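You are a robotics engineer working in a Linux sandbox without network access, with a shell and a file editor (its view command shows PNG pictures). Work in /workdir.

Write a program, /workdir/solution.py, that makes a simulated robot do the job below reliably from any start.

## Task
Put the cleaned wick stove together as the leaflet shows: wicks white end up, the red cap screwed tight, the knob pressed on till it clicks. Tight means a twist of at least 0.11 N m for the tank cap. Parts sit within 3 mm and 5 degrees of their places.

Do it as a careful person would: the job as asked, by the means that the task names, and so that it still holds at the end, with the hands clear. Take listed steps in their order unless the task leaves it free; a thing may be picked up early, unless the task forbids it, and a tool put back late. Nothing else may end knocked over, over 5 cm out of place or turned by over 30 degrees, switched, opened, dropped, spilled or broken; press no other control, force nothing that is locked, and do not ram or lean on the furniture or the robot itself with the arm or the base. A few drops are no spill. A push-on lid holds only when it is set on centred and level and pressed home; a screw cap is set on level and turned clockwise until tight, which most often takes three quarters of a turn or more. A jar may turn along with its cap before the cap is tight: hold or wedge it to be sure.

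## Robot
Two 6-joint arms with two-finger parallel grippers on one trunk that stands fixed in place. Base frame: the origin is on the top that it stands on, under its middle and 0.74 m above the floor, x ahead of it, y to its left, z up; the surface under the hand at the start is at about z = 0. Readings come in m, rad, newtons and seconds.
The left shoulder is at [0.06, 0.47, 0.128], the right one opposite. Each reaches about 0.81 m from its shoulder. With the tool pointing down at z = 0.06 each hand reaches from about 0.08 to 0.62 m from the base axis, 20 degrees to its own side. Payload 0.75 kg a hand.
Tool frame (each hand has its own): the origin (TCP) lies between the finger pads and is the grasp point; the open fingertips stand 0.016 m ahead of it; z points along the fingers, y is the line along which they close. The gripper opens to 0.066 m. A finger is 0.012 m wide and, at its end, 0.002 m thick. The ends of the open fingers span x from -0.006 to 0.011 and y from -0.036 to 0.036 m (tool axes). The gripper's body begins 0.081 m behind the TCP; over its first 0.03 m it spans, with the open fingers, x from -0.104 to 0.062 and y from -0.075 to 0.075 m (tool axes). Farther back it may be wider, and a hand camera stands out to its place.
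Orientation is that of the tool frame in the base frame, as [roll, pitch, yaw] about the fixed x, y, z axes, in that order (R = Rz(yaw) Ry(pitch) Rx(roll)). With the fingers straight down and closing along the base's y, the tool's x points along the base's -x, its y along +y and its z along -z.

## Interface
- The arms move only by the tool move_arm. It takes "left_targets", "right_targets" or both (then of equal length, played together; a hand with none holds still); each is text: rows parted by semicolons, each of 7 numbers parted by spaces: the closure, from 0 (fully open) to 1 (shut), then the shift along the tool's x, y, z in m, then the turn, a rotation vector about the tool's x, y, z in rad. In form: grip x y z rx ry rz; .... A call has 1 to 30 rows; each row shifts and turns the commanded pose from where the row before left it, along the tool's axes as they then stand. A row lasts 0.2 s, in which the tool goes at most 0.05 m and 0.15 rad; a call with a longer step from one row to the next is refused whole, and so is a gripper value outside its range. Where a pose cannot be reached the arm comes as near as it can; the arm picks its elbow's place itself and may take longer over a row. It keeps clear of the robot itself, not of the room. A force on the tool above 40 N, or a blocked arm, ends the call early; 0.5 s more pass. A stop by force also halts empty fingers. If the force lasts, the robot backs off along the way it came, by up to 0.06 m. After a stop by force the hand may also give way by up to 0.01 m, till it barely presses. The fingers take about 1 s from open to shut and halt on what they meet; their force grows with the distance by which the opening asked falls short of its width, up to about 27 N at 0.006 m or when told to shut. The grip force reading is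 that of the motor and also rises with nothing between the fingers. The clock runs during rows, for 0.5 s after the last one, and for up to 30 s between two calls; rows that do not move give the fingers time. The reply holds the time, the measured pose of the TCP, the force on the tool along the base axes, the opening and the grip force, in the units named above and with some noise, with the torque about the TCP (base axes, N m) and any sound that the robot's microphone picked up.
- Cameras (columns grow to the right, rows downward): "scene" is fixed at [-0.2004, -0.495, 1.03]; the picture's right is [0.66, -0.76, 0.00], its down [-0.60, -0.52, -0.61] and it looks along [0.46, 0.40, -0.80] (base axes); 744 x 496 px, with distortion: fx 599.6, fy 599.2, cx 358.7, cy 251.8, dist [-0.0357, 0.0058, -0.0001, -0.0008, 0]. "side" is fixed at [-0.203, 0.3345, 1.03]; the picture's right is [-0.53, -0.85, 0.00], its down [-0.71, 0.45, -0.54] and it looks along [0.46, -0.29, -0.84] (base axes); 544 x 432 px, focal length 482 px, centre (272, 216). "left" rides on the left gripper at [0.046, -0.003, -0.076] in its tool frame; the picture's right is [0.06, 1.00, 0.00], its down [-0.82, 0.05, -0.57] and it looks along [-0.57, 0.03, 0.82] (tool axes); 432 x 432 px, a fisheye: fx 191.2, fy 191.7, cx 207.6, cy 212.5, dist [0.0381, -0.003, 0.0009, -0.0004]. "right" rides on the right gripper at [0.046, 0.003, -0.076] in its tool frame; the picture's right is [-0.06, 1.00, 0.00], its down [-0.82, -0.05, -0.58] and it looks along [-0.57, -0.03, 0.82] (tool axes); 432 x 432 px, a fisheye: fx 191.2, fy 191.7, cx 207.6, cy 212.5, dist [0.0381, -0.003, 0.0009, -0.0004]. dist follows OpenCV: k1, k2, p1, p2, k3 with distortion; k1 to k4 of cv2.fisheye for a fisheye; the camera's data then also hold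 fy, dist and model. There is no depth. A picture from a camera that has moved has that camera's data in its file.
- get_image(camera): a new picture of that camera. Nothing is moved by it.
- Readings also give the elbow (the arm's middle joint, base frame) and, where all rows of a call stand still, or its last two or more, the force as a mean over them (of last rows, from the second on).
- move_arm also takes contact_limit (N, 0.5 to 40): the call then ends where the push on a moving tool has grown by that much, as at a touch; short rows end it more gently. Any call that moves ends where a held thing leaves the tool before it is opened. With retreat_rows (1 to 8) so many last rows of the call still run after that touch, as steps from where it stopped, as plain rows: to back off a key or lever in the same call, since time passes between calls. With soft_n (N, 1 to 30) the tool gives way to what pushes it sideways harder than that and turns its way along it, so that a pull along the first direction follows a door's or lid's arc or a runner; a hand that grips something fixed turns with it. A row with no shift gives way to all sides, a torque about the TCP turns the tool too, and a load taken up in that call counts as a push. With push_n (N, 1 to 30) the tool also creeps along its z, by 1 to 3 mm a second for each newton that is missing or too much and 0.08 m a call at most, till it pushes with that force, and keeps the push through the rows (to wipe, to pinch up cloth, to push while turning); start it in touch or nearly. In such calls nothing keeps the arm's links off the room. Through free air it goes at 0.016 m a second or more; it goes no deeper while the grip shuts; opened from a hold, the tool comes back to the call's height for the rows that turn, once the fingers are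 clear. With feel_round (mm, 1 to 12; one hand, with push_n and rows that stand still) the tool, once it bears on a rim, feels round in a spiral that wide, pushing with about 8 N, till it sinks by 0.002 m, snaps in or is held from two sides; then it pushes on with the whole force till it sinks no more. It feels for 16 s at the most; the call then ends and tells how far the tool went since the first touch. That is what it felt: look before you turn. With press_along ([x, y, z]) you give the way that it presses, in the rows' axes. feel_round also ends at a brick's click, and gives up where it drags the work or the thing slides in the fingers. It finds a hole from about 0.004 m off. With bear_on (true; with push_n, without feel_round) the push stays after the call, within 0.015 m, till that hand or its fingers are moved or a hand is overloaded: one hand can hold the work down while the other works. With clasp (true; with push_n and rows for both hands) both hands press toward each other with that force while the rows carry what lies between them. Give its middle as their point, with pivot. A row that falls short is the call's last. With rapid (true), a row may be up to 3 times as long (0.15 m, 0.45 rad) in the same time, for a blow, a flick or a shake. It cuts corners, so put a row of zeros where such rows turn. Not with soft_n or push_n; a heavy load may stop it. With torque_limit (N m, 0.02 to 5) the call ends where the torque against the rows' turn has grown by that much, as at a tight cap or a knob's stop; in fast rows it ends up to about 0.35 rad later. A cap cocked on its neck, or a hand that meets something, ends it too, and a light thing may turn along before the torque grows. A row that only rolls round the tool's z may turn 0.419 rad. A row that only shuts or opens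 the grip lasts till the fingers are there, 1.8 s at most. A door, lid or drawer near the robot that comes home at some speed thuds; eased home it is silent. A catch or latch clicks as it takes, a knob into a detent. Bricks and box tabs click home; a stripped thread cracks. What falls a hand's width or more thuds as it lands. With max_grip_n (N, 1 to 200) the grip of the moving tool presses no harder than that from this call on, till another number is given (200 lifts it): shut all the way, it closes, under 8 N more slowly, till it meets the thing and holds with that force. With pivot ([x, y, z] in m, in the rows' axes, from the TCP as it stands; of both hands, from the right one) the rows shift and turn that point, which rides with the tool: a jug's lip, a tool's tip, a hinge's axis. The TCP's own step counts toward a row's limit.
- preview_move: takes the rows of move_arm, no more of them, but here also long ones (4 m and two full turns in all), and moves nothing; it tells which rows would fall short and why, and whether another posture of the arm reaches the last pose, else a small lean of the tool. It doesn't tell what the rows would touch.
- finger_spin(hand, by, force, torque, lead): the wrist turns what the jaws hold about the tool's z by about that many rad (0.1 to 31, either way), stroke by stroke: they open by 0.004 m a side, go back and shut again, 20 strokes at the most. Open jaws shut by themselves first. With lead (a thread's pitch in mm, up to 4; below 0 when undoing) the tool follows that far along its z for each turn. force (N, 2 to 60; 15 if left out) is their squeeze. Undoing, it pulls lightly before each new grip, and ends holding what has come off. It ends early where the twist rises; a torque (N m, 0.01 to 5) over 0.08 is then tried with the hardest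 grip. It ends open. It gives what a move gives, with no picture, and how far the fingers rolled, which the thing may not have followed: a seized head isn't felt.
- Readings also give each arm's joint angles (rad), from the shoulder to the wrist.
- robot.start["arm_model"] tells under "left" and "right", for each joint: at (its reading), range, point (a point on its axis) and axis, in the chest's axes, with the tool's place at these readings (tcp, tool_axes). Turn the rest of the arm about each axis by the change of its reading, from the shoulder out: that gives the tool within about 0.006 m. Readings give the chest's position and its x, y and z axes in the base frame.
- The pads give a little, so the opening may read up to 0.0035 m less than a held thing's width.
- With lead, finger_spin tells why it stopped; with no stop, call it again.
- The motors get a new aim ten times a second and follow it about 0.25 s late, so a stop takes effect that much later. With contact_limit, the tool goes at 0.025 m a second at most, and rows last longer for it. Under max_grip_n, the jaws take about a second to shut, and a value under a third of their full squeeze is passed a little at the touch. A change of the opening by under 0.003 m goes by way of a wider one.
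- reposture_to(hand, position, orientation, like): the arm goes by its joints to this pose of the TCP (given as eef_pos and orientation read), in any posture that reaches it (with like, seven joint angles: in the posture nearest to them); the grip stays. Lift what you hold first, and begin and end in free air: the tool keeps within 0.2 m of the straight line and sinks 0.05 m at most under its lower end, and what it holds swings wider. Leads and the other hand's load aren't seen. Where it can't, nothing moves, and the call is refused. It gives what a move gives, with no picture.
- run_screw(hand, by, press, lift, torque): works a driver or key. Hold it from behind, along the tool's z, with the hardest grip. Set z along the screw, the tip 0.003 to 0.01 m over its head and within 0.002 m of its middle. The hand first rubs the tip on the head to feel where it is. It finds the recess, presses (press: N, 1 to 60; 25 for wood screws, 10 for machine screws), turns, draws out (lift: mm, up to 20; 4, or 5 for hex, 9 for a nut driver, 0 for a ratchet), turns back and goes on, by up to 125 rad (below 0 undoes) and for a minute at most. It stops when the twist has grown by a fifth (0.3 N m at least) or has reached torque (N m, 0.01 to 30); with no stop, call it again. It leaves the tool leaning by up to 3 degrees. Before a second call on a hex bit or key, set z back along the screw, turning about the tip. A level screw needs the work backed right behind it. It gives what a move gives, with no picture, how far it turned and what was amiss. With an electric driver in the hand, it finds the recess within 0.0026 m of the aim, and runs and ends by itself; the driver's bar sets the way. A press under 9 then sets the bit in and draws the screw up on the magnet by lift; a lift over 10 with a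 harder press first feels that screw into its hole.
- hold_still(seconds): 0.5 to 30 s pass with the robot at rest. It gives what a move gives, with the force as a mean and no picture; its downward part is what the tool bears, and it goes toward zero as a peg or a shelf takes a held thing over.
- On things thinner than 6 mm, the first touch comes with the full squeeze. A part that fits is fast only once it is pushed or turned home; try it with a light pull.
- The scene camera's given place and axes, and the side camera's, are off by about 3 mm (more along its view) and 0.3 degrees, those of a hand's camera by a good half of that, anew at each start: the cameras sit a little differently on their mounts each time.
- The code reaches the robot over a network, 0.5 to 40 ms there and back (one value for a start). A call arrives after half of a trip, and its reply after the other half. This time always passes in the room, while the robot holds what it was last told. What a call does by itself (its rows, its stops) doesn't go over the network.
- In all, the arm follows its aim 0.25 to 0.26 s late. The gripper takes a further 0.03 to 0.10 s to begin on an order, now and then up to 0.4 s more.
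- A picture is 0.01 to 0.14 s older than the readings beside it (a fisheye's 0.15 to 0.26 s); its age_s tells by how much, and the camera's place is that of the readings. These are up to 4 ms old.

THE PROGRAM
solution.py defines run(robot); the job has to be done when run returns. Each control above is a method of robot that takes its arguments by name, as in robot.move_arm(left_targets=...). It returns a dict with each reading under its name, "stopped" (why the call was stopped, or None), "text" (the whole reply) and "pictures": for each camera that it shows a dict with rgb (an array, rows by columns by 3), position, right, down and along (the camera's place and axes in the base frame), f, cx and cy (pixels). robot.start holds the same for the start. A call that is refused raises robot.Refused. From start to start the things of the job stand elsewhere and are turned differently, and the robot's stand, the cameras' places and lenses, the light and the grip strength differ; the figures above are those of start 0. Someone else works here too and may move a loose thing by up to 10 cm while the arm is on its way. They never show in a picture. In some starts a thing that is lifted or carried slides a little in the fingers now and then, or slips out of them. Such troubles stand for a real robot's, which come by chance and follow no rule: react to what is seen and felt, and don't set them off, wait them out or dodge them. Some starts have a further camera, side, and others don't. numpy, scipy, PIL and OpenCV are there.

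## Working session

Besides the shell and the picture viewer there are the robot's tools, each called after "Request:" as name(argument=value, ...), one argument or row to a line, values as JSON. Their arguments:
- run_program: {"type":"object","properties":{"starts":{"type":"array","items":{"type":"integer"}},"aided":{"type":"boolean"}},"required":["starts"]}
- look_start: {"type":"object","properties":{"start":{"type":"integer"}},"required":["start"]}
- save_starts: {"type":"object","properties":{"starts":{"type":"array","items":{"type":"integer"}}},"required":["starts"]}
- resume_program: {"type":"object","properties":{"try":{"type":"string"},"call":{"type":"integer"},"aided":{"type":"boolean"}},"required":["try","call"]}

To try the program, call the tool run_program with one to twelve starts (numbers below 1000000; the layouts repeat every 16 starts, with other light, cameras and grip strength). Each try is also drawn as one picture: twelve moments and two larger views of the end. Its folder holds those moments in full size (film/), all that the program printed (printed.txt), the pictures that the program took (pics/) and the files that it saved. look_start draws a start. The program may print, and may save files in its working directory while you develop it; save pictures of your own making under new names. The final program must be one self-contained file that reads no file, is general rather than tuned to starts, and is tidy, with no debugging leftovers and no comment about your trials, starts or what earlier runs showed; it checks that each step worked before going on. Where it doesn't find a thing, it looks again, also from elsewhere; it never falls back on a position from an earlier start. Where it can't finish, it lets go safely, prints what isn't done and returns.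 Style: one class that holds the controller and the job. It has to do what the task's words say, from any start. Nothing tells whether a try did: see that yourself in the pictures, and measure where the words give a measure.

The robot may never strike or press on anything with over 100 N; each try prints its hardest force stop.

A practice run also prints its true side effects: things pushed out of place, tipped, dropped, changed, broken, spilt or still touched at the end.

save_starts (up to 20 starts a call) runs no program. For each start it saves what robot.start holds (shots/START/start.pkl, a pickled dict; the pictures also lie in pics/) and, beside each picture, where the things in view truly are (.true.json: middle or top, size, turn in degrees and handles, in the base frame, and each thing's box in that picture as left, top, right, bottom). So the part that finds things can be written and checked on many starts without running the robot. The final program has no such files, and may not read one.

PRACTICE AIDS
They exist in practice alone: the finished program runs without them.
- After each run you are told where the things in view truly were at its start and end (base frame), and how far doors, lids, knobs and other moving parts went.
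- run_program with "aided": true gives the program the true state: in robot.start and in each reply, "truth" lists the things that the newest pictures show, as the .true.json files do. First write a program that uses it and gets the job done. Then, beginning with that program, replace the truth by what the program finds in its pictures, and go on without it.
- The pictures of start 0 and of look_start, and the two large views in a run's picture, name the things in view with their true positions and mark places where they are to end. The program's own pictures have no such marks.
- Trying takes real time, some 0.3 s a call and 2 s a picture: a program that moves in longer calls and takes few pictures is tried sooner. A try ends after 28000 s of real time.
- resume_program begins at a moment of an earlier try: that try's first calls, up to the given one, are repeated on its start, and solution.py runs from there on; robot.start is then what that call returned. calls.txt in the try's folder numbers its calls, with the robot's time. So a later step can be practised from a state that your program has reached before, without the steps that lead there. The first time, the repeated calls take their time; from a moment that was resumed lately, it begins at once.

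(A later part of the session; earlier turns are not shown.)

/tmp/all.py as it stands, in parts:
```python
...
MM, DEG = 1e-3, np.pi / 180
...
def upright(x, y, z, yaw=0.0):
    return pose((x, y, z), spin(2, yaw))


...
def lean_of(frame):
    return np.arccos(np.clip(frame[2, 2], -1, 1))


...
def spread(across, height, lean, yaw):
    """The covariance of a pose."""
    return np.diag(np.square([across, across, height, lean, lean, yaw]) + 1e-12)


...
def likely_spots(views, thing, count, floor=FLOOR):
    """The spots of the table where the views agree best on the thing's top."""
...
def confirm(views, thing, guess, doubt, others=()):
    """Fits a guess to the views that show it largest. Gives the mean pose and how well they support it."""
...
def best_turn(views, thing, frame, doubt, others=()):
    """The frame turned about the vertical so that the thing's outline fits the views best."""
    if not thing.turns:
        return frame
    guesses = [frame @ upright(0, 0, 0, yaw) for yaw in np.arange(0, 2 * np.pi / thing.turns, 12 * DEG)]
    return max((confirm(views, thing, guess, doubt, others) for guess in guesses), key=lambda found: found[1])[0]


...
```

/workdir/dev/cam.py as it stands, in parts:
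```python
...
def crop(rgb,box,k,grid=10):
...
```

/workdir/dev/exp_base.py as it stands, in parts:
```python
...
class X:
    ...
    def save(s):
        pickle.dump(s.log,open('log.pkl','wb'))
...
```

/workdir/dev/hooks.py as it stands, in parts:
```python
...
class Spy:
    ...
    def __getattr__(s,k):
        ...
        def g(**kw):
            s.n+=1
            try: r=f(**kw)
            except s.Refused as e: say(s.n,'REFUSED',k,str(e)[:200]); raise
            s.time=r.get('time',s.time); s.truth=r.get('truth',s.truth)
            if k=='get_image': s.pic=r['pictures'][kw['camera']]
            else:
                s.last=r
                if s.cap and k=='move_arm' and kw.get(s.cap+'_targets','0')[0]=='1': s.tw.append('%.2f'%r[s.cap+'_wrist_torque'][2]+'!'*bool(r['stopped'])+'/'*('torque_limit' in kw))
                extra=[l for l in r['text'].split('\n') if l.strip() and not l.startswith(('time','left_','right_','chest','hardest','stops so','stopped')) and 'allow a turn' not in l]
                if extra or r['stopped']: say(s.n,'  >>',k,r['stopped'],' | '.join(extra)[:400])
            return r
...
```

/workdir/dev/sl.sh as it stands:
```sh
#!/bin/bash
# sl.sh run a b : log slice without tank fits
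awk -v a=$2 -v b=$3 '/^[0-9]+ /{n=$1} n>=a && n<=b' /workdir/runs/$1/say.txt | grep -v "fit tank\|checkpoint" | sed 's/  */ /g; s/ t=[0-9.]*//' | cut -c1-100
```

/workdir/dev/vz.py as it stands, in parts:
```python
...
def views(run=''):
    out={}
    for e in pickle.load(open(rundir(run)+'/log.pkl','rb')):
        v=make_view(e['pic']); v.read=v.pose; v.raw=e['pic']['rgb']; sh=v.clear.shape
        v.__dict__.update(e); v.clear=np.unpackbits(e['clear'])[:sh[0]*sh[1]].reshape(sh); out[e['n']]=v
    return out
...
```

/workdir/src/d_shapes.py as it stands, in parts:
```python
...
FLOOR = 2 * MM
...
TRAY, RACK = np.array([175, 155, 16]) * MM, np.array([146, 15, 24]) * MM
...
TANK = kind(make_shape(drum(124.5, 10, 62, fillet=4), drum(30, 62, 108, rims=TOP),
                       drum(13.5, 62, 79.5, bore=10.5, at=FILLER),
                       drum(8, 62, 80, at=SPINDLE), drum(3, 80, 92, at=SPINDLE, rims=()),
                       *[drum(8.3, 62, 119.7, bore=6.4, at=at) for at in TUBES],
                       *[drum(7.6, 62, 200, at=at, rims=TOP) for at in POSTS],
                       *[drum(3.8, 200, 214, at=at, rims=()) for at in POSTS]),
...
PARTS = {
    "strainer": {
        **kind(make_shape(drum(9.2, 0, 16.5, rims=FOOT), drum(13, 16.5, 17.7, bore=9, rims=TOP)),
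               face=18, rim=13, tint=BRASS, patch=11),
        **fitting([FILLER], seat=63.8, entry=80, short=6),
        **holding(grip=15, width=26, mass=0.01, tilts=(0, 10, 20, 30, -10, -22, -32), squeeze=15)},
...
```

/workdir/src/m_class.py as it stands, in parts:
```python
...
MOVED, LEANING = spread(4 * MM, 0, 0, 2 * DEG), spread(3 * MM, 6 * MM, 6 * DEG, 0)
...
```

Request:
run_program(
  starts=[1008,1009,1010,1011,2016,2017,2018,2019,2023,2027,2028,2030],
  aided=true,
)

```text
start 1008: the program ran to its end; ended at 1106 s after 911 calls; force stops 0; side effects: none; picture: runs/024_start1008/film.png
truly, at the start (base frame, m): fuel strainer middle [0.12, -0.015, 0.009], turned 96.0 degrees; burner ring middle [0.271, -0.459, 0.024], turned -90.0 degrees; stove wick middle [0.258, 0.378, 0.038], turned -94.0 degrees; stove wick middle [0.255, 0.343, 0.038], turned -94.0 degrees; stove wick middle [0.253, 0.309, 0.038], turned -94.0 degrees; stove wick middle [0.251, 0.274, 0.038], turned -94.0 degrees; stove wick middle [0.249, 0.239, 0.038], turned -94.0 degrees; stove wick middle [0.246, 0.204, 0.038], turned -94.0 degrees; stove wick middle [0.244, 0.169, 0.038], turned -94.0 degrees; stove wick middle [0.242, 0.134, 0.038], turned -94.0 degrees; inner sleeve middle [0.319, -0.295, 0.039], turned -90.0 degrees; middle sleeve middle [0.458, -0.481, 0.047], turned -90.0 degrees; outer sleeve middle [0.447, -0.325, 0.054], turned -90.0 degrees; flame spreader middle [0.083, -0.135, 0.014], turned -34.0 degrees; pot stand middle [0.399, 0.246, 0.02], turned -94.0 degrees; tank cap middle [0.197, 0.26, 0.013], turned -94.0 degrees
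truly, at the end (base frame, m): fuel strainer middle [0.239, -0.113, 0.073], turned 31.0 degrees; burner ring middle [0.335, -0.074, 0.128], turned -44.0 degrees; stove wick middle [0.315, -0.032, 0.114], turned 176.0 degrees; stove wick middle [0.291, -0.058, 0.114], turned -137.0 degrees; stove wick middle [0.353, -0.031, 0.114], turned -95.0 degrees; stove wick middle [0.291, -0.095, 0.114], turned -76.0 degrees; stove wick middle [0.379, -0.057, 0.114], turned -76.0 degrees; stove wick middle [0.317, -0.12, 0.114], turned -79.0 degrees; stove wick middle [0.379, -0.094, 0.114], turned -63.0 degrees; stove wick middle [0.354, -0.12, 0.114], turned -63.0 degrees; inner sleeve middle [0.336, -0.074, 0.147], turned -59.0 degrees; middle sleeve middle [0.336, -0.074, 0.155], turned -60.0 degrees; outer sleeve middle [0.336, -0.075, 0.162], turned -44.0 degrees; flame spreader middle [0.337, -0.074, 0.188], turned -63.0 degrees; pot stand middle [0.329, -0.085, 0.216], turned 150.0 degrees; tank cap middle [0.238, -0.114, 0.08], turned -169.0 degrees
The stove is put together.

start 1009: the program ran to its end; ended at 1145 s after 950 calls; force stops 0; side effects: none; picture: runs/024_start1009/film.png
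truly, at the start (base frame, m): fuel strainer middle [0.222, 0.455, 0.009], turned 112.0 degrees; burner ring middle [0.236, -0.471, 0.024], turned -88.0 degrees; stove wick middle [0.263, 0.367, 0.038], turned -90.0 degrees; stove wick middle [0.263, 0.332, 0.038], turned -90.0 degrees; stove wick middle [0.263, 0.297, 0.038], turned -90.0 degrees; stove wick middle [0.263, 0.262, 0.038], turned -90.0 degrees; stove wick middle [0.263, 0.227, 0.038], turned -90.0 degrees; stove wick middle [0.263, 0.192, 0.038], turned -90.0 degrees; stove wick middle [0.263, 0.157, 0.038], turned -90.0 degrees; stove wick middle [0.263, 0.122, 0.038], turned -90.0 degrees; inner sleeve middle [0.134, -0.161, 0.035], turned 99.0 degrees; middle sleeve middle [0.424, -0.488, 0.047], turned -88.0 degrees; outer sleeve middle [0.408, -0.332, 0.054], turned -88.0 degrees; flame spreader middle [0.188, -0.308, 0.018], turned -88.0 degrees; pot stand middle [0.413, 0.245, 0.02], turned -90.0 degrees; tank cap middle [0.222, 0.247, 0.013], turned -18.0 degrees
truly, at the end (base frame, m): fuel strainer middle [0.238, -0.115, 0.073], turned -84.0 degrees; burner ring middle [0.335, -0.076, 0.128], turned -44.0 degrees; stove wick middle [0.315, -0.033, 0.114], turned -179.0 degrees; stove wick middle [0.29, -0.06, 0.114], turned -135.0 degrees; stove wick middle [0.352, -0.033, 0.114], turned -90.0 degrees; stove wick middle [0.29, -0.096, 0.114], turned -74.0 degrees; stove wick middle [0.379, -0.058, 0.114], turned -74.0 degrees; stove wick middle [0.317, -0.121, 0.114], turned -59.0 degrees; stove wick middle [0.379, -0.095, 0.114], turned -74.0 degrees; stove wick middle [0.353, -0.12, 0.114], turned -56.0 degrees; inner sleeve middle [0.336, -0.076, 0.147], turned 86.0 degrees;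 middle sleeve middle [0.336, -0.076, 0.155], turned -56.0 degrees; outer sleeve middle [0.336, -0.077, 0.162], turned -41.0 degrees; flame spreader middle [0.335, -0.076, 0.188], turned -71.0 degrees; pot stand middle [0.344, -0.078, 0.216], turned -89.0 degrees; tank cap middle [0.238, -0.116, 0.08], turned -92.0 degrees
The stove is put together.

start 1010: the program ran to its end; ended at 1123 s after 973 calls; force stops 0; side effects: none; picture: runs/024_start1010/film.png
truly, at the start (base frame, m): fuel strainer middle [0.226, 0.37, 0.013], turned -164.0 degrees; burner ring middle [0.239, -0.475, 0.024], turned -87.0 degrees; stove wick middle [0.263, 0.367, 0.038], turned -90.0 degrees; stove wick middle [0.263, 0.332, 0.038], turned -90.0 degrees; stove wick middle [0.263, 0.297, 0.038], turned -90.0 degrees; stove wick middle [0.263, 0.262, 0.038], turned -90.0 degrees; stove wick middle [0.263, 0.227, 0.038], turned -90.0 degrees; stove wick middle [0.263, 0.192, 0.038], turned -90.0 degrees; stove wick middle [0.263, 0.157, 0.038], turned -90.0 degrees; stove wick middle [0.263, 0.122, 0.038], turned -90.0 degrees; inner sleeve middle [0.278, -0.309, 0.039], turned -87.0 degrees; middle sleeve middle [0.427, -0.487, 0.047], turned -87.0 degrees; outer sleeve middle [0.408, -0.332, 0.054], turned -87.0 degrees; flame spreader middle [0.12, -0.149, 0.014], turned 70.0 degrees; pot stand middle [0.413, 0.245, 0.02], turned -90.0 degrees; tank cap middle [0.21, 0.245, 0.013], turned -90.0 degrees
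truly, at the end (base frame, m): fuel strainer middle [0.238, -0.116, 0.073], turned 76.0 degrees; burner ring middle [0.335, -0.076, 0.128], turned -43.0 degrees; stove wick middle [0.315, -0.033, 0.114], turned -177.0 degrees; stove wick middle [0.29, -0.06, 0.114], turned -135.0 degrees; stove wick middle [0.352, -0.032, 0.114], turned -90.0 degrees; stove wick middle [0.291, -0.096, 0.114], turned -89.0 degrees; stove wick middle [0.378, -0.058, 0.114], turned -75.0 degrees; stove wick middle [0.317, -0.122, 0.114], turned -60.0 degrees; inner sleeve middle [0.335, -0.076, 0.147], turned -56.0 degrees; middle sleeve middle [0.335, -0.076, 0.155], turned -70.0 degrees; outer sleeve middle [0.335, -0.076, 0.162], turned -40.0 degrees; flame spreader middle [0.336, -0.075, 0.188], turned 55.0 degrees; pot stand middle [0.344, -0.078, 0.216], turned -89.0 degrees; tank cap middle [0.238, -0.116, 0.08], turned -165.0 degrees; wick knob middle [0.237, -0.042, 0.091], turned -179.0 degrees; burner tray middle [0.32, -0.407, 0.007], turned -87.0 degrees
The stove is put together.

start 1011: the program ran to its end; ended at 1148 s after 970 calls; force stops 0; side effects: none; picture: runs/024_start1011/film.png
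truly, at the start (base frame, m): fuel strainer middle [0.135, 0.236, 0.009], turned -169.0 degrees; burner ring middle [0.246, -0.493, 0.024], turned -94.0 degrees; stove wick middle [0.263, 0.368, 0.038], turned -90.0 degrees; stove wick middle [0.263, 0.333, 0.038], turned -90.0 degrees; stove wick middle [0.263, 0.298, 0.038], turned -90.0 degrees; stove wick middle [0.263, 0.263, 0.038], turned -90.0 degrees; stove wick middle [0.263, 0.228, 0.038], turned -90.0 degrees; stove wick middle [0.263, 0.193, 0.038], turned -90.0 degrees; stove wick middle [0.263, 0.158, 0.038], turned -90.0 degrees; stove wick middle [0.263, 0.123, 0.038], turned -90.0 degrees; inner sleeve middle [0.306, -0.333, 0.039], turned -94.0 degrees; middle sleeve middle [0.431, -0.528, 0.047], turned -94.0 degrees; outer sleeve middle [0.431, -0.372, 0.054], turned -94.0 degrees; flame spreader middle [0.137, -0.161, 0.014], turned -46.0 degrees; pot stand middle [0.413, 0.245, 0.02], turned -90.0 degrees; tank cap middle [0.21, 0.245, 0.013], turned -90.0 degrees
truly, at the end (base frame, m): fuel strainer middle [0.238, -0.114, 0.073], turned 175.0 degrees; burner ring middle [0.335, -0.075, 0.128], turned -45.0 degrees; stove wick middle [0.316, -0.031, 0.114], turned -180.0 degrees; stove wick middle [0.29, -0.057, 0.114], turned -90.0 degrees; stove wick middle [0.353, -0.031, 0.114], turned -90.0 degrees; stove wick middle [0.29, -0.094, 0.114], turned -90.0 degrees; stove wick middle [0.379, -0.057, 0.114], turned -75.0 degrees; stove wick middle [0.317, -0.12, 0.114], turned -75.0 degrees; stove wick middle [0.379, -0.094, 0.114], turned -59.0 degrees; stove wick middle [0.353, -0.12, 0.114], turned -59.0 degrees; inner sleeve middle [0.335, -0.075, 0.147], turned -75.0 degrees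; middle sleeve middle [0.335, -0.074, 0.155], turned -64.0 degrees; outer sleeve middle [0.335, -0.075, 0.162], turned -49.0 degrees; flame spreader middle [0.335, -0.074, 0.188], turned -61.0 degrees; pot stand middle [0.344, -0.076, 0.216], turned -90.0 degrees; tank cap middle [0.238, -0.114, 0.08], turned -149.0 degrees
Trying again: the inner is not where it was.
The stove is put together.

start 2016: the program ran to its end; ended at 1205 s after 980 calls; force stops 1, the hardest at 40 N; side effects: none; picture: runs/024_start2016/film.png
truly, at the start (base frame, m): fuel strainer middle [0.12, -0.015, 0.009], turned 96.0 degrees; burner ring middle [0.271, -0.459, 0.024], turned -90.0 degrees; stove wick middle [0.258, 0.378, 0.038], turned -94.0 degrees; stove wick middle [0.255, 0.344, 0.038], turned -94.0 degrees; stove wick middle [0.253, 0.309, 0.038], turned -94.0 degrees; stove wick middle [0.251, 0.274, 0.038], turned -94.0 degrees; stove wick middle [0.248, 0.239, 0.038], turned -94.0 degrees; stove wick middle [0.246, 0.204, 0.038], turned -94.0 degrees; stove wick middle [0.244, 0.169, 0.038], turned -94.0 degrees; stove wick middle [0.242, 0.134, 0.038], turned -94.0 degrees; inner sleeve middle [0.319, -0.295, 0.039], turned -90.0 degrees; middle sleeve middle [0.458, -0.481, 0.047], turned -90.0 degrees; outer sleeve middle [0.447, -0.325, 0.054], turned -90.0 degrees; flame spreader middle [0.083, -0.135, 0.014], turned -34.0 degrees; pot stand middle [0.399, 0.246, 0.02], turned -94.0 degrees; tank cap middle [0.197, 0.26, 0.013], turned -94.0 degrees
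truly, at the end (base frame, m): fuel strainer middle [0.238, -0.116, 0.073], turned 35.0 degrees; burner ring middle [0.335, -0.076, 0.128], turned -44.0 degrees; stove wick middle [0.315, -0.033, 0.114], turned 176.0 degrees; stove wick middle [0.29, -0.06, 0.114], turned -137.0 degrees; stove wick middle [0.352, -0.032, 0.114], turned -94.0 degrees; stove wick middle [0.291, -0.096, 0.114], turned -77.0 degrees; stove wick middle [0.378, -0.058, 0.114], turned -76.0 degrees; stove wick middle [0.317, -0.122, 0.114], turned -75.0 degrees; stove wick middle [0.38, -0.095, 0.114], turned -64.0 degrees; stove wick middle [0.354, -0.121, 0.114], turned -63.0 degrees; inner sleeve middle [0.335, -0.076, 0.147], turned -59.0 degrees; middle sleeve middle [0.334, -0.076, 0.155], turned -57.0 degrees; outer sleeve middle [0.334, -0.077, 0.162], turned -42.0 degrees; flame spreader middle [0.335, -0.077, 0.188], turned -63.0 degrees; pot stand middle [0.479, 0.108, 0.026], turned 159.0 degrees; tank cap middle [0.238, -0.116, 0.08], turned -148.0 degrees
Trying again: the middle slipped out of the fingers.
Trying again: the stand slipped out of the fingers.
Stopped because no stand was found. Not done: stand.

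start 2017: the program ran to its end; ended at 1139 s after 918 calls; force stops 0; side effects: none; picture: runs/024_start2017/film.png
truly, at the start (base frame, m): fuel strainer middle [0.222, 0.455, 0.009], turned 112.0 degrees; burner ring middle [0.236, -0.471, 0.024], turned -88.0 degrees; stove wick middle [0.263, 0.367, 0.038], turned -90.0 degrees; stove wick middle [0.263, 0.332, 0.038], turned -90.0 degrees; stove wick middle [0.263, 0.297, 0.038], turned -90.0 degrees; stove wick middle [0.263, 0.262, 0.038], turned -90.0 degrees; stove wick middle [0.263, 0.227, 0.038], turned -90.0 degrees; stove wick middle [0.263, 0.192, 0.038], turned -90.0 degrees; stove wick middle [0.263, 0.157, 0.038], turned -90.0 degrees; stove wick middle [0.263, 0.122, 0.038], turned -90.0 degrees; inner sleeve middle [0.134, -0.161, 0.035], turned 99.0 degrees; middle sleeve middle [0.424, -0.488, 0.047], turned -88.0 degrees; outer sleeve middle [0.408, -0.332, 0.054], turned -88.0 degrees; flame spreader middle [0.188, -0.308, 0.018], turned -88.0 degrees; pot stand middle [0.413, 0.245, 0.02], turned -90.0 degrees; tank cap middle [0.222, 0.247, 0.013], turned -18.0 degrees
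truly, at the end (base frame, m): fuel strainer middle [0.237, -0.115, 0.073], turned -84.0 degrees; burner ring middle [0.336, -0.075, 0.128], turned -44.0 degrees; stove wick middle [0.316, -0.032, 0.114], turned -178.0 degrees; stove wick middle [0.289, -0.058, 0.114], turned -89.0 degrees; stove wick middle [0.352, -0.032, 0.114], turned -89.0 degrees; stove wick middle [0.29, -0.095, 0.114], turned -75.0 degrees; stove wick middle [0.379, -0.057, 0.114], turned -75.0 degrees; stove wick middle [0.317, -0.12, 0.114], turned -58.0 degrees; stove wick middle [0.378, -0.094, 0.114], turned -74.0 degrees; stove wick middle [0.353, -0.12, 0.114], turned -59.0 degrees; inner sleeve middle [0.335, -0.076, 0.147], turned 86.0 degrees; middle sleeve middle [0.336, -0.075, 0.155], turned -27.0 degrees; outer sleeve middle [0.335, -0.076, 0.162], turned -43.0 degrees; flame spreader middle [0.336, -0.076, 0.188], turned -72.0 degrees; pot stand middle [0.343, -0.076, 0.216], turned -89.0 degrees; tank cap middle [0.238, -0.114, 0.08], turned -77.0 degrees
The stove is put together.

start 2018: the program ran to its end; ended at 1114 s after 965 calls; force stops 0; side effects: none; picture: runs/024_start2018/film.png
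truly, at the start (base frame, m): fuel strainer middle [0.226, 0.37, 0.013], turned -164.0 degrees; burner ring middle [0.239, -0.475, 0.024], turned -87.0 degrees; stove wick middle [0.263, 0.367, 0.038], turned -90.0 degrees; stove wick middle [0.263, 0.332, 0.038], turned -90.0 degrees; stove wick middle [0.263, 0.297, 0.038], turned -90.0 degrees; stove wick middle [0.263, 0.262, 0.038], turned -90.0 degrees; stove wick middle [0.263, 0.227, 0.038], turned -90.0 degrees; stove wick middle [0.263, 0.192, 0.038], turned -90.0 degrees; stove wick middle [0.263, 0.157, 0.038], turned -90.0 degrees; stove wick middle [0.263, 0.122, 0.038], turned -90.0 degrees; inner sleeve middle [0.278, -0.309, 0.039], turned -87.0 degrees; middle sleeve middle [0.427, -0.487, 0.047], turned -87.0 degrees; outer sleeve middle [0.408, -0.332, 0.054], turned -87.0 degrees; flame spreader middle [0.12, -0.149, 0.014], turned 70.0 degrees; pot stand middle [0.413, 0.245, 0.02], turned -90.0 degrees; tank cap middle [0.21, 0.245, 0.013], turned -90.0 degrees
truly, at the end (base frame, m): fuel strainer middle [0.238, -0.114, 0.073], turned 74.0 degrees; burner ring middle [0.336, -0.075, 0.128], turned -44.0 degrees; stove wick middle [0.316, -0.032, 0.114], turned -177.0 degrees; stove wick middle [0.29, -0.058, 0.114], turned -91.0 degrees; stove wick middle [0.353, -0.032, 0.114], turned -109.0 degrees; stove wick middle [0.291, -0.095, 0.114], turned -75.0 degrees; stove wick middle [0.379, -0.057, 0.114], turned -75.0 degrees; stove wick middle [0.317, -0.12, 0.114], turned -59.0 degrees; stove wick middle [0.379, -0.094, 0.114], turned -59.0 degrees; stove wick middle [0.353, -0.121, 0.114], turned -43.0 degrees; inner sleeve middle [0.336, -0.075, 0.147], turned -57.0 degrees;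 middle sleeve middle [0.335, -0.075, 0.155], turned -71.0 degrees; outer sleeve middle [0.335, -0.076, 0.162], turned -40.0 degrees; flame spreader middle [0.335, -0.074, 0.188], turned 54.0 degrees; pot stand middle [0.344, -0.076, 0.216], turned -90.0 degrees; tank cap middle [0.238, -0.114, 0.08], turned -164.0 degrees
The stove is put together.

start 2019: the program ran to its end; ended at 1144 s after 972 calls; force stops 0; side effects: none; picture: runs/024_start2019/film.png
truly, at the start (base frame, m): fuel strainer middle [0.135, 0.236, 0.009], turned -169.0 degrees; burner ring middle [0.246, -0.493, 0.024], turned -94.0 degrees; stove wick middle [0.263, 0.367, 0.038], turned -90.0 degrees; stove wick middle [0.263, 0.332, 0.038], turned -90.0 degrees; stove wick middle [0.263, 0.297, 0.038], turned -90.0 degrees; stove wick middle [0.263, 0.262, 0.038], turned -90.0 degrees; stove wick middle [0.263, 0.227, 0.038], turned -90.0 degrees; stove wick middle [0.263, 0.192, 0.038], turned -90.0 degrees; stove wick middle [0.263, 0.157, 0.038], turned -90.0 degrees; stove wick middle [0.263, 0.122, 0.038], turned -90.0 degrees; inner sleeve middle [0.305, -0.333, 0.039], turned -94.0 degrees; middle sleeve middle [0.431, -0.528, 0.047], turned -94.0 degrees; outer sleeve middle [0.431, -0.372, 0.054], turned -94.0 degrees; flame spreader middle [0.137, -0.161, 0.014], turned -46.0 degrees; pot stand middle [0.413, 0.245, 0.02], turned -90.0 degrees; tank cap middle [0.21, 0.245, 0.013], turned -90.0 degrees
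truly, at the end (base frame, m): fuel strainer middle [0.238, -0.114, 0.073], turned 177.0 degrees; burner ring middle [0.336, -0.075, 0.128], turned 45.0 degrees; stove wick middle [0.316, -0.032, 0.114], turned -177.0 degrees; stove wick middle [0.291, -0.058, 0.114], turned -108.0 degrees; stove wick middle [0.353, -0.032, 0.114], turned -89.0 degrees; stove wick middle [0.291, -0.094, 0.114], turned -76.0 degrees; stove wick middle [0.317, -0.12, 0.114], turned -74.0 degrees; stove wick middle [0.379, -0.094, 0.114], turned -59.0 degrees; stove wick middle [0.354, -0.12, 0.114], turned -59.0 degrees; inner sleeve middle [0.336, -0.075, 0.147], turned -78.0 degrees; middle sleeve middle [0.336, -0.076, 0.155], turned -64.0 degrees; outer sleeve middle [0.335, -0.075, 0.162], turned -50.0 degrees; flame spreader middle [0.337, -0.075, 0.188], turned -63.0 degrees; pot stand middle [0.344, -0.075, 0.216], turned -89.0 degrees; tank cap middle [0.238, -0.114, 0.08], turned -150.0 degrees; wick knob middle [0.237, -0.039, 0.091], turned -179.0 degrees
Trying again: the ring slipped out of the fingers.
Trying again: the inner is not where it was.
Trying again: the spreader slipped out of the fingers.
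The stove is put together.

start 2023: the program ran to its end; ended at 1081 s after 927 calls; force stops 0; side effects: none; picture: runs/024_start2023/film.png
truly, at the start (base frame, m): fuel strainer middle [0.36, 0.111, 0.013], turned 178.0 degrees; burner ring middle [0.247, -0.466, 0.024], turned 7.0 degrees; stove wick middle [0.244, 0.364, 0.038], turned -87.0 degrees; stove wick middle [0.246, 0.329, 0.038], turned -87.0 degrees; stove wick middle [0.248, 0.294, 0.038], turned -87.0 degrees; stove wick middle [0.25, 0.259, 0.038], turned -87.0 degrees; stove wick middle [0.252, 0.224, 0.038], turned -87.0 degrees; stove wick middle [0.253, 0.19, 0.038], turned -87.0 degrees; stove wick middle [0.255, 0.155, 0.038], turned -87.0 degrees; stove wick middle [0.257, 0.12, 0.038], turned -87.0 degrees; inner sleeve middle [0.106, -0.196, 0.035], turned 86.0 degrees; middle sleeve middle [0.439, -0.502, 0.047], turned -89.0 degrees; outer sleeve middle [0.426, -0.346, 0.054], turned -89.0 degrees; flame spreader middle [0.11, -0.085, 0.014], turned 7.0 degrees; pot stand middle [0.4, 0.25, 0.02], turned -87.0 degrees; tank cap middle [0.198, 0.239, 0.013], turned -87.0 degrees
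truly, at the end (base frame, m): fuel strainer middle [0.238, -0.112, 0.073], turned 177.0 degrees; burner ring middle [0.335, -0.074, 0.128], turned 45.0 degrees; stove wick middle [0.316, -0.031, 0.114], turned -177.0 degrees; stove wick middle [0.29, -0.057, 0.114], turned -88.0 degrees; stove wick middle [0.353, -0.031, 0.114], turned -86.0 degrees; stove wick middle [0.29, -0.093, 0.114], turned -74.0 degrees; stove wick middle [0.379, -0.057, 0.114], turned -73.0 degrees; stove wick middle [0.317, -0.119, 0.114], turned -75.0 degrees; stove wick middle [0.379, -0.093, 0.114], turned -74.0 degrees; stove wick middle [0.353, -0.119, 0.114], turned -58.0 degrees; inner sleeve middle [0.336, -0.074, 0.147], turned 71.0 degrees; middle sleeve middle [0.336, -0.074, 0.155], turned -56.0 degrees; outer sleeve middle [0.335, -0.074, 0.162], turned -45.0 degrees; flame spreader middle [0.336, -0.074, 0.188], turned -23.0 degrees; pot stand middle [0.344, -0.075, 0.216], turned -90.0 degrees; tank cap middle [0.238, -0.113, 0.08], turned -149.0 degrees
The stove is put together.

start 2027: the program ran to its end; ended at 1086 s after 927 calls; force stops 0; side effects: none; picture: runs/024_start2027/film.png
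truly, at the start (base frame, m): fuel strainer middle [0.041, 0.086, 0.009], turned 150.0 degrees; burner ring middle [0.268, -0.454, 0.024], turned -91.0 degrees; stove wick middle [0.263, 0.368, 0.038], turned -90.0 degrees; stove wick middle [0.263, 0.333, 0.038], turned -90.0 degrees; stove wick middle [0.263, 0.298, 0.038], turned -90.0 degrees; stove wick middle [0.263, 0.263, 0.038], turned -90.0 degrees; stove wick middle [0.263, 0.228, 0.038], turned -90.0 degrees; stove wick middle [0.263, 0.193, 0.038], turned -90.0 degrees; stove wick middle [0.263, 0.158, 0.038], turned -90.0 degrees; stove wick middle [0.263, 0.123, 0.038], turned -90.0 degrees; inner sleeve middle [0.043, -0.144, 0.035], turned 168.0 degrees; middle sleeve middle [0.454, -0.478, 0.047], turned -91.0 degrees; outer sleeve middle [0.445, -0.322, 0.054], turned -91.0 degrees; flame spreader middle [0.266, -0.294, 0.018], turned -72.0 degrees; pot stand middle [0.413, 0.245, 0.02], turned -90.0 degrees; tank cap middle [0.21, 0.245, 0.013], turned -90.0 degrees
truly, at the end (base frame, m): burner ring middle [0.336, -0.076, 0.128], turned -44.0 degrees; stove wick middle [0.315, -0.033, 0.114], turned -178.0 degrees; stove wick middle [0.289, -0.059, 0.114], turned -135.0 degrees; stove wick middle [0.352, -0.032, 0.114], turned -90.0 degrees; stove wick middle [0.291, -0.096, 0.114], turned -90.0 degrees; stove wick middle [0.378, -0.058, 0.114], turned -73.0 degrees; stove wick middle [0.316, -0.121, 0.114], turned -75.0 degrees; stove wick middle [0.379, -0.095, 0.114], turned -58.0 degrees; stove wick middle [0.354, -0.121, 0.114], turned -58.0 degrees; inner sleeve middle [0.335, -0.076, 0.147], turned 139.0 degrees; middle sleeve middle [0.335, -0.076, 0.155], turned -29.0 degrees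; outer sleeve middle [0.336, -0.076, 0.162], turned -44.0 degrees; flame spreader middle [0.335, -0.075, 0.188], turned -55.0 degrees; pot stand middle [0.331, -0.086, 0.216], turned 151.0 degrees; tank cap middle [0.238, -0.116, 0.08], turned -178.0 degrees; wick knob middle [0.237, -0.041, 0.091], turned -179.0 degrees
The stove is put together.

start 2028: the program ran to its end; ended at 1158 s after 983 calls; force stops 0; side effects: none; picture: runs/024_start2028/film.png
truly, at the start (base frame, m): fuel strainer middle [0.025, 0.319, 0.009], turned 90.0 degrees; burner ring middle [0.242, -0.5, 0.024], turned -89.0 degrees; stove wick middle [0.263, 0.367, 0.038], turned -90.0 degrees; stove wick middle [0.263, 0.332, 0.038], turned -90.0 degrees; stove wick middle [0.263, 0.297, 0.038], turned -90.0 degrees; stove wick middle [0.263, 0.262, 0.038], turned -90.0 degrees; stove wick middle [0.263, 0.227, 0.038], turned -90.0 degrees; stove wick middle [0.263, 0.192, 0.038], turned -90.0 degrees; stove wick middle [0.263, 0.157, 0.038], turned -90.0 degrees; stove wick middle [0.263, 0.122, 0.038], turned -90.0 degrees; inner sleeve middle [0.287, -0.335, 0.039], turned -89.0 degrees; middle sleeve middle [0.429, -0.519, 0.047], turned -89.0 degrees; outer sleeve middle [0.415, -0.363, 0.054], turned -89.0 degrees; flame spreader middle [0.195, -0.337, 0.018], turned -89.0 degrees; pot stand middle [0.413, 0.245, 0.02], turned -90.0 degrees; tank cap middle [0.21, 0.245, 0.013], turned -90.0 degrees
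truly, at the end (base frame, m): fuel strainer middle [0.239, -0.116, 0.073], turned -14.0 degrees; burner ring middle [0.335, -0.076, 0.128], turned -44.0 degrees; stove wick middle [0.315, -0.033, 0.114], turned -179.0 degrees; stove wick middle [0.29, -0.059, 0.114], turned -90.0 degrees; stove wick middle [0.352, -0.032, 0.114], turned -91.0 degrees; stove wick middle [0.29, -0.096, 0.114], turned -73.0 degrees; stove wick middle [0.379, -0.058, 0.114], turned -73.0 degrees; stove wick middle [0.318, -0.122, 0.114], turned -60.0 degrees; stove wick middle [0.379, -0.094, 0.114], turned -60.0 degrees; stove wick middle [0.354, -0.121, 0.114], turned -90.0 degrees; inner sleeve middle [0.336, -0.076, 0.147], turned -57.0 degrees; middle sleeve middle [0.335, -0.076, 0.155], turned -55.0 degrees; outer sleeve middle [0.335, -0.076, 0.162], turned -43.0 degrees; flame spreader middle [0.336, -0.076, 0.188], turned -74.0 degrees; pot stand middle [0.331, -0.086, 0.216], turned 151.0 degrees; tank cap middle [0.238, -0.116, 0.08], turned -164.0 degrees
The stove is put together.

start 2030: the program ran to its end; ended at 1115 s after 922 calls; force stops 0; side effects: none; picture: runs/024_start2030/film.png
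truly, at the start (base frame, m): fuel strainer middle [0.204, 0.449, 0.009], turned -26.0 degrees; burner ring middle [0.271, -0.459, 0.024], turned -90.0 degrees; stove wick middle [0.263, 0.367, 0.038], turned -90.0 degrees; stove wick middle [0.263, 0.332, 0.038], turned -90.0 degrees; stove wick middle [0.263, 0.297, 0.038], turned -90.0 degrees; stove wick middle [0.263, 0.262, 0.038], turned -90.0 degrees; stove wick middle [0.263, 0.227, 0.038], turned -90.0 degrees; stove wick middle [0.263, 0.192, 0.038], turned -90.0 degrees; stove wick middle [0.263, 0.157, 0.038], turned -90.0 degrees; stove wick middle [0.263, 0.122, 0.038], turned -90.0 degrees; inner sleeve middle [0.251, -0.32, 0.039], turned 96.0 degrees; middle sleeve middle [0.458, -0.481, 0.047], turned -90.0 degrees; outer sleeve middle [0.447, -0.325, 0.054], turned -90.0 degrees; flame spreader middle [0.093, -0.196, 0.014], turned 153.0 degrees; pot stand middle [0.413, 0.245, 0.02], turned -90.0 degrees; tank cap middle [0.21, 0.245, 0.013], turned -90.0 degrees
truly, at the end (base frame, m): fuel strainer middle [0.238, -0.114, 0.073], turned 137.0 degrees; burner ring middle [0.336, -0.075, 0.128], turned -44.0 degrees; stove wick middle [0.316, -0.032, 0.114], turned 179.0 degrees; stove wick middle [0.29, -0.058, 0.114], turned -135.0 degrees; stove wick middle [0.353, -0.031, 0.114], turned -91.0 degrees; stove wick middle [0.291, -0.094, 0.114], turned -75.0 degrees; stove wick middle [0.379, -0.057, 0.114], turned -74.0 degrees; stove wick middle [0.317, -0.12, 0.114], turned -61.0 degrees; stove wick middle [0.38, -0.094, 0.114], turned -73.0 degrees; stove wick middle [0.353, -0.12, 0.114], turned -60.0 degrees; inner sleeve middle [0.336, -0.075, 0.147], turned 127.0 degrees; middle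 sleeve middle [0.336, -0.075, 0.155], turned -64.0 degrees; outer sleeve middle [0.336, -0.075, 0.162], turned -44.0 degrees; flame spreader middle [0.337, -0.076, 0.188], turned 34.0 degrees; pot stand middle [0.344, -0.075, 0.216], turned -90.0 degrees; tank cap middle [0.238, -0.114, 0.08], turned -180.0 degrees
Trying again: the spreader is not where it was.
The stove is put together.
```

```bash
cd /workdir && cp keep/final_023.py solution.py; python3 dev/ev.py 024 2000 | sed -E 's/\[[0-9]+ slid[^]]*\] ?//g' | cut -c1-500; cd dev; ./sl.sh 024_start2016 905 990 | grep -v "look\|  settle" | head -70; cat slips.py sv.py
```

```text
024_start1008 st kn ca ri wi wi wi wi wi wi wi wi in sp mi ou st
024_start1009 st kn ca ri wi wi wi wi wi wi wi wi in sp mi ou st
024_start1010 st kn ca ri wi wi wi wi wi wi wi wi in sp mi ou st
024_start1011 st kn ca ri wi wi wi [512 MISHAP the left hand does not get to its place] [512 NOTE again] wi wi wi wi wi [734 MISHAP the inner is not where it was] in sp mi ou st
024_start2016 st kn [173  stopped in row 1 (left hand): the force on the tool passed its limit at 40 N (the readings are from after the stop)] ca ri wi wi wi wi wi wi wi wi in sp [791  stopped in row 5 (right hand): the held thing left the tool] [792 MISHAP the middle slipped out of the fingers] mi ou [904  stopped in row 27 (left hand): the held thing left the tool heard: thud] [905 MISHAP the stand slipped out of the fingers] [916 found stand False [] NOTE missing] [916 found stand True [] NOT
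024_start2017 st kn ca ri wi wi wi wi wi wi wi wi in sp mi ou st
024_start2018 st kn ca ri wi [420 NOTE again] wi wi wi wi wi wi wi in sp mi ou st
024_start2019 st kn ca [308 MISHAP the ring slipped out of the fingers] [309  stopped in row 2 (right hand): the held thing left the tool] ri wi wi wi wi wi wi wi wi [750 MISHAP the inner is not where it was] in [830 reposture_to stopped (right hand): the held thing left the tool] [830 MISHAP the right hand does not get to its place] [830 NOTE again] [831 MISHAP the spreader slipped out of the fingers] sp mi ou st
024_start2023 st kn ca ri wi wi wi wi wi wi wi wi in sp mi ou st
024_start2027 st kn ca ri wi wi wi wi wi wi wi wi in sp mi ou st
024_start2028 st kn ca ri wi wi wi wi wi wi wi wi in sp mi ou [954 NOTE again] st
024_start2030 [1   head pan, tilt: [-0.026, 1.016]] [3 hold_still  head pan, tilt: [-0.026, 1.016]] [5   head pan, tilt: [-0.026, 1.016]] [6 hold_still  head pan, tilt: [-0.026, 1.016]] [8   head pan, tilt: [-0.026, 1.016]] [9 hold_still  head pan, tilt: [-0.026, 1.016]] [11   head pan, tilt: [-0.026, 1.016]] [13 hold_still  head pan, tilt: [-0.026, 1.016]] [15   head pan, tilt: [-0.026, 1.016]] [16 hold_still  head pan, tilt: [-0.026, 1.016]] [18   head pan, tilt: [-0.026, 1.016]] [19 hold_stil
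905 MISHAP the stand slipped out of the fingers
906 travel right [311.0 -370.4 270.0] 12 poses 0.0s worst 0.00
907 travel left [405.1 149.9 245.0] 10 poses 0.0s worst 0.00
910 travel left [395.6 112.5 245.0] 11 poses 0.0s worst 0.00
913 travel left [441.7 162.1 245.0] 22 poses 0.1s worst 0.00
 fit fingers s=0.49 n=211 sh=1 chi=15 [-0.1 -0.3 -0.0] [0.1 -0.0 -0.0]
916 found stand False [] NOTE missing
916 found stand True [] NOTE missing
916 travel left [156.3 59.3 235.2] 13 poses 0.0s worst 0.00
919 travel left [266.4 256.3 235.2] 10 poses 0.0s worst 0.00
922 travel left [401.7 185.6 235.2] 7 poses 0.0s worst 0.00
925 travel left [458.7 431.5 235.2] 11 poses 0.0s worst 0.00
928 travel left [329.4 423.4 235.2] 6 poses 0.0s worst 0.00
931 travel left [311.0 370.4 270.0] 3 poses 0.0s worst 0.00
932 travel right [116.9 -105.6 247.1] 14 poses 0.0s worst 0.00
935 travel right [230.1 -226.4 235.2] 7 poses 0.0s worst 0.00
938 travel right [342.3 -198.7 247.1] 5 poses 0.0s worst 0.00
941 travel right [451.4 -385.1 235.2] 9 poses 0.0s worst 0.00
944 travel right [317.5 -377.9 235.2] 6 poses 0.0s worst 0.00
947 found stand False [] NOTE missing
947 found stand True [] NOTE missing
947 travel right [311.0 -370.4 270.0] 3 poses 0.0s worst 0.00
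948 travel left [100.4 115.2 247.1] 15 poses 0.0s worst 0.00
 fit fingers s=0.55 n=211 sh=1 chi=16 [-0.3 -0.2 -0.1] [0.0 -0.1 -0.0]
951 travel left [168.2 227.1 235.2] 6 poses 0.0s worst 0.00
954 travel left [308.3 143.5 235.2] 7 poses 0.0s worst 0.00
957 travel left [404.7 344.4 235.2] 10 poses 0.0s worst 0.00
960 travel left [266.8 342.3 235.2] 6 poses 0.0s worst 0.00
963 travel left [311.0 370.4 270.0] 7 poses 0.0s worst 0.00
964 travel right [196.0 -106.8 235.2] 13 poses 0.0s worst 0.00
967 travel right [277.6 -317.2 235.2] 10 poses 0.0s worst 0.00
970 travel right [404.6 -247.5 235.2] 6 poses 0.0s worst 0.00
973 travel right [426.6 -484.4 235.2] 10 poses 0.0s worst 0.00
976 travel right [302.9 -479.3 235.2] 6 poses 0.0s worst 0.00
979 found stand False [] NOTE missing
979 found stand True [] NOTE missing
979 MISHAP no stand was found
979 travel right [311.0 -370.4 270.0] 7 poses 0.0s worst 0.00
left offsets [-0.6 0.8 -0.5 2.1 0.4 -0.6] flex [0.0 -0.2 0.5 -7.2 -1.8 0.0] cam [-2.5 0.6 1.7 -1.4 4
right offsets [0.2 -0.2 -0.0 0.1 -0.7 -1.6] flex [0.0 0.3 0.6 -10.5 -2.7 0.2] cam [-0.1 1.5 0.5 -2.3
cpu 142.788510829
from vz import *
# slips.py runglob : accepted in-hand slips, with errors before/after against the truth
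TN=dict(strainer='strainer',knob='knob',cap='tank cap',ring='ring',wick='stove wick',inner='inner',middle='middle',outer='outer',spreader='spreader',stand='stand')
import collections; out=collections.defaultdict(list); prof=[]
for d in sorted(glob.glob('/workdir/runs/'+sys.argv[1])):
    for n,v in views(os.path.basename(d)).items():
        F=[f for f in v.fits if f[0]==v.tag]
        if len(F)<2 or not v.w<PARTS[v.tag]['width']+.003: continue
        K=PARTS[v.tag]; T=v.truth['things'] if isinstance(v.truth,dict) else v.truth
        a,b=[v.pose@f[2] for f in F[:2]]; gain=F[1][3]-F[0][3]
        if v.tag=='wick' and F[0][3]>.7:
            e=carry(inverse(a),v.pose[:3,3]); z=np.arange(30,62,.25)*MM
            prof.append(sample(v.rgb,project(v,carry(a,np.c_[np.tile(unit(e[:2])*.0056,(len(z),1)),z]))).mean(1))
        if gain<.045 or F[1][3]<.45: continue
        T=[t for t in T if TN[v.tag] in t['name']]
        c=lambda f:carry(f,UP*K['height']/2)
        t=min(T,key=lambda t:length(t['centre']-c(a))) if T else None
        out[v.tag].append((round(gain,2),f"{d[-2:]}/{n} {F[0][3]:.2f} {lean_of(a)/DEG:.0f}>{lean_of(b)/DEG:.0f}={t['tilt'] if t else '?'}"+(f" z{(c(a)[2]-t['centre'][2])/MM:.0f}>{(c(b)[2]-t['centre'][2])/MM:.0f}" if t else '')))
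for k,o in out.items(): print(k,len(o),'; '.join(f'{g} {s}' for g,s in sorted(o)[:int(sys.argv[2])]).replace('0.','.'))
P=np.array(prof); z=30.125+.25*np.diff(P,axis=1).argmax(1); print(len(P),np.percentile(z,[5,25,50,75,95]))
from vz import *
# sv.py run size cols spec...   spec = n[:names][:f(ull)|p(lain)|t(fit)|x0,y0,x1,y1]
V=views(sys.argv[1]); ims=[]
for s in sys.argv[4:]:
    a=s.split(':')+['','','']
    ims.append(show(V[int(a[0])],a[1].split(',') if a[1] else None,int(sys.argv[2]),list(map(int,a[3].split(','))) if a[3] else 'f' in a[2] or 'p' in a[2],'t' in a[2],'p' in a[2]))
sheet(ims,int(sys.argv[3]))
```

```bash
cd /workdir && python3 -c "
from PIL import Image; import glob
f=sorted(glob.glob('runs/024_start2016/film/*'))[-1]; im=Image.open(f); print(im.size); im.crop((80,100,520,440)).resize((1100,850),Image.LANCZOS).save('v/a.png')"
```

```text
(640, 400)
```

View /workdir/v/a.png

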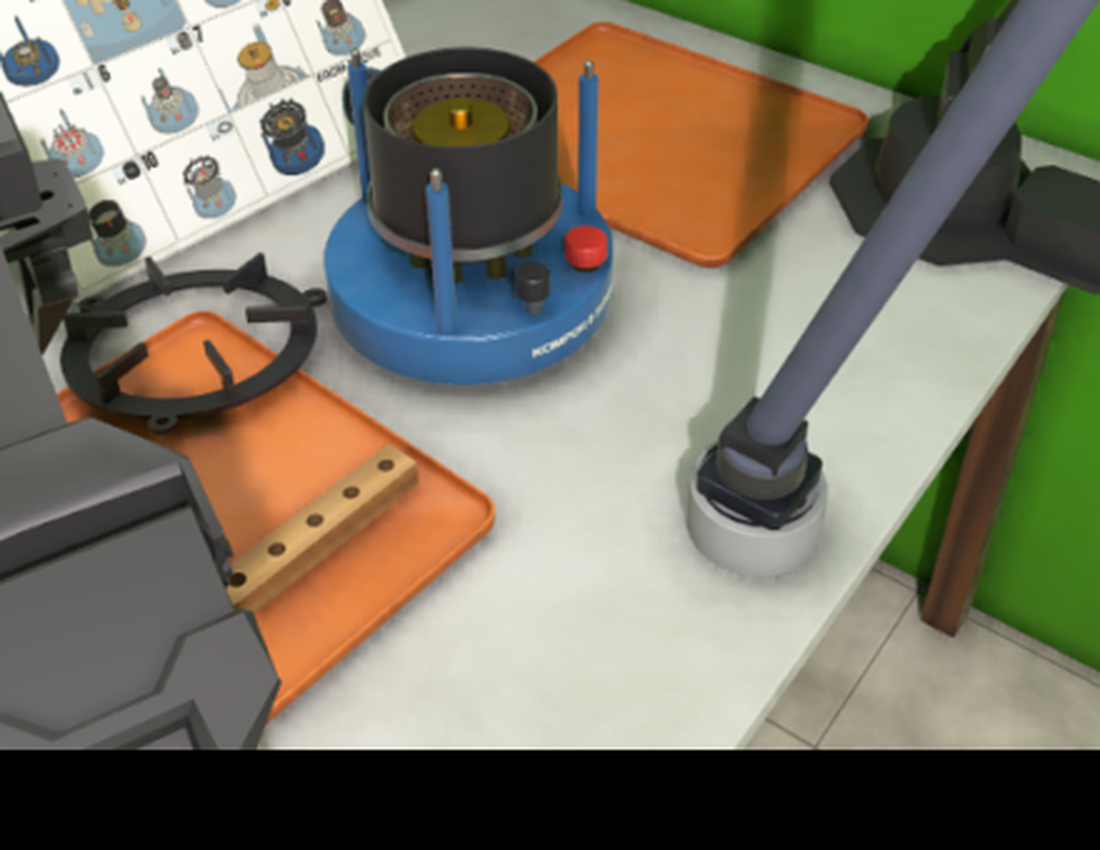

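```bash
cd /workdir/dev && sed -i "s/'time','left_'/'time','head pan','left_'/" hooks.py && cat vz.py | head -30; ./sl.sh 024_start2016 160 182 | grep -v "look" ; grep TWIST ../runs/024_start2016/say.txt | cut -c1-400; cat > tlean.py <<'E'
from vz import *
V=views('024_start2016'); ns=[n for n in V if n>905]; print(ns)
T=V[ns[0]].truth; T=T['things'] if isinstance(T,dict) else T; print([{k:t[k] for k in t if k in('centre','tilt','turn','yaw','size')} for t in T if 'stand' in t['name']])
part=SimpleNamespace(**PARTS['stand']); vs=[V[n] for n in ns[:3]]
others=[((TANK if n=='tank' else PARTS[n])['shape'],f) for n,f in vs[0].things]
for leaning in (0,1):
    doubt = spread(3 * MM, 1 * MM, 0, 4 * DEG) + leaning * LEANING; fl=FLOOR + leaning * TRAY[2] / 2
    for spot,votes in likely_spots(vs,part,5,fl):
        g=best_turn(vs,part,upright(*spot,fl),doubt,others); f,s=confirm(vs,part,g,doubt,others)
        print(leaning,spot/MM,round(votes,2),round(s,2),f[:3,3]/MM,lean_of(f)/DEG)
E
python3 tlean.py
```

```text
import sys,glob,os,pickle; sys.path.insert(0,'/workdir/dev')
SRC=''.join(open(f).read() for f in sorted(glob.glob('/workdir/src/*.py'))); open('/tmp/all.py','w').write(SRC); exec(compile(SRC,'/tmp/all.py','exec'))
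np.set_printoptions(suppress=True,linewidth=200,precision=2)
import exp_base
def oldpics(run):
    d=glob.glob(f'/workdir/runs/{run}')[0]
    L=pickle.load(open(d+'/log.pkl','rb'))
    names=[os.path.basename(f)[:3] for f in sorted(glob.glob(d+'/pics/*.png')) if not os.path.basename(f).startswith('000')]
    out={}
    for n,e in zip(names,[e for e in L if 'cam' in e]):
        p=e['r']['pictures'][e['cam']]
        v=make_view(p); v.raw=p['rgb']; v.name=h=e['cam']; v.tag=e['tag']
        if h in('left','right'):
            l=e['last']; v.tool=pose(l[h+'_eef_pos'],Rotation.from_euler('xyz',l[h+'_orientation']).as_matrix()); v.q=exp_base.q6(h,l[h+'_joint angles']); v.w=l[h+'_gripper_width']; v.last=l
        out[n]=v
    return out
def draw(view,items,k=3,box=None,others=(),label='',size=None):
    pts=[]
    for i,(shape,frame) in enumerate(items):
        pr=edge_probes(view,shape,frame,list(others)+items[:i]+items[i+1:],2)
        if pr is None: continue
        w=(pr.strength*np.exp(-.5*(pr.offsets/.7)**2)).max(1)
        pts+=list(zip(pr.pixels,w))
    H,W=view.clear.shape
    if box is None:
        a=np.array([p for p,w in pts]) if pts else np.array([[0,0],[W,H]]); c=(a.min(0)+a.max(0))/2; r=min(max((a.max(0)-a.min(0)).max()/2+10,30),min(H,W)//2-1)
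        c=np.clip(c,r,[W-r,H-r]); box=[int(c[0]-r),int(c[1]-r)]; box+=[box[0]+int(2*r),box[1]+int(2*r)]
    if size: k=size/(box[2]-box[0])
    im=cv2.resize(np.ascontiguousarray(view.raw[box[1]:box[3],box[0]:box[2],::-1]),None,fx=k,fy=k,interpolation=cv2.INTER_CUBIC)
    im=(255*(im/255.)**.7).astype(np.uint8)
162 settle 3 . [-0.7 0.6 3.4] [0.4 -0.2 0.6]
 fit cap s=0.73 n=23 sh=1 chi=2 [0.2 0.0 0.1] [0.3 0.1 -0.3]
 fit cap s=0.75 n=24 sh=1 chi=0 [0.5 -0.5 -0.4] [-2.0 -2.0 -0.0]
166 inhand cap w=34.6 s=0.73 [0.8 -0.1 -0.8] [0.3 3.0 0.9]
170 settle 4 . [-0.7 -0.8 -3.1] [0.5 -0.0 -0.1]
173 >> move_arm stopped in row 1 (left hand): the force on the tool passed its limit at 40 N (the re
174 at cap [0.2 -1.2 1.5] [0.2 -0.3 -0.2] F [-1.4 2.4 -1.4]
 fit cap s=0.53 n=104 sh=1 chi=7 [0.1 0.2 -0.2] [0.7 0.3 0.4]
 fit cap s=0.72 n=103 sh=1 chi=2 [-0.2 1.4 0.2] [2.3 0.6 0.1]
176 inhand cap w=34.2 s=0.72 [1.7 0.0 -1.3] [0.2 5.3 0.9]
176 at cap [0.2 0.4 1.8] [2.6 0.3 -0.2] F [-1.3 2.7 -1.0]
 fit cap s=0.70 n=50 sh=1 chi=0 [0.3 -0.2 0.4] [-0.0 -0.1 0.0]
 fit cap s=0.72 n=50 sh=1 chi=1 [0.2 0.1 0.6] [2.3 1.3 0.0]
182 at cap [0.2 -0.2 0.2] [-0.0 -0.1 0.0] F [0.7 -1.9 -1.3]
182 SEATED cap [0.0 0.0 0.0] [0.0 0.0 0.0]
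182 travel left [136.4 34.0 210.2] 11 poses 0.0s worst 0.00
278 TWIST -0.04 0.06/ -0.02 0.09/ -0.03 0.05/ -0.04 0.04/ -0.03 0.07/ 0.06 0.05/ -0.05 0.05/ -0.01 0.02/ -0.06 0.06/ -0.07 0.07/ -0.03 0.06/ 0.02 0.02/ -0.02 0.06/ 0.02 -0.15!/ 0.14 0.17 0.27 0.18 0.24 0.58 0.11
[910, 913, 916, 919, 922, 925, 928, 931, 935, 938, 941, 944, 947, 951, 954, 957, 960, 963, 967, 970, 973, 976, 979]
[{'centre': [0.479, 0.108, 0.026], 'size': [0.218, 0.228, 0.032], 'yaw': 159.0, 'tilt': 6}]
0 [432.  325.5] 0.15 0.18 [437.52 325.61   2.32] 0.0
0 [ 358.5 -163.5] 0.14 0 [ 353.45 -163.05    1.9 ] 0.0
0 [285.  196.5] 0.13 0.12 [285.99 189.76   2.07] 0.0
0 [352.5 -66. ] 0.12 0.33 [355.11 -69.23   2.23] 0.0
0 [316.5 198. ] 0.1 0.17 [316.92 201.52   2.21] 0.0
1 [ 355.5 -157.5] 0.15 0.21 [ 348.58 -157.34   10.79] 9.0707145498133
1 [429.  325.5] 0.15 0.19 [430.24 322.58  11.28] 9.672431868986353
1 [286.5 198. ] 0.13 0.15 [295.38 190.93  19.26] 6.880209914883296
1 [352.5 -63. ] 0.12 0.51 [356.7  -68.68  15.13] 4.480653271616585
1 [451.5 120. ] 0.11 0.31 [469.88 122.58  13.87] 3.6874034694264677
```

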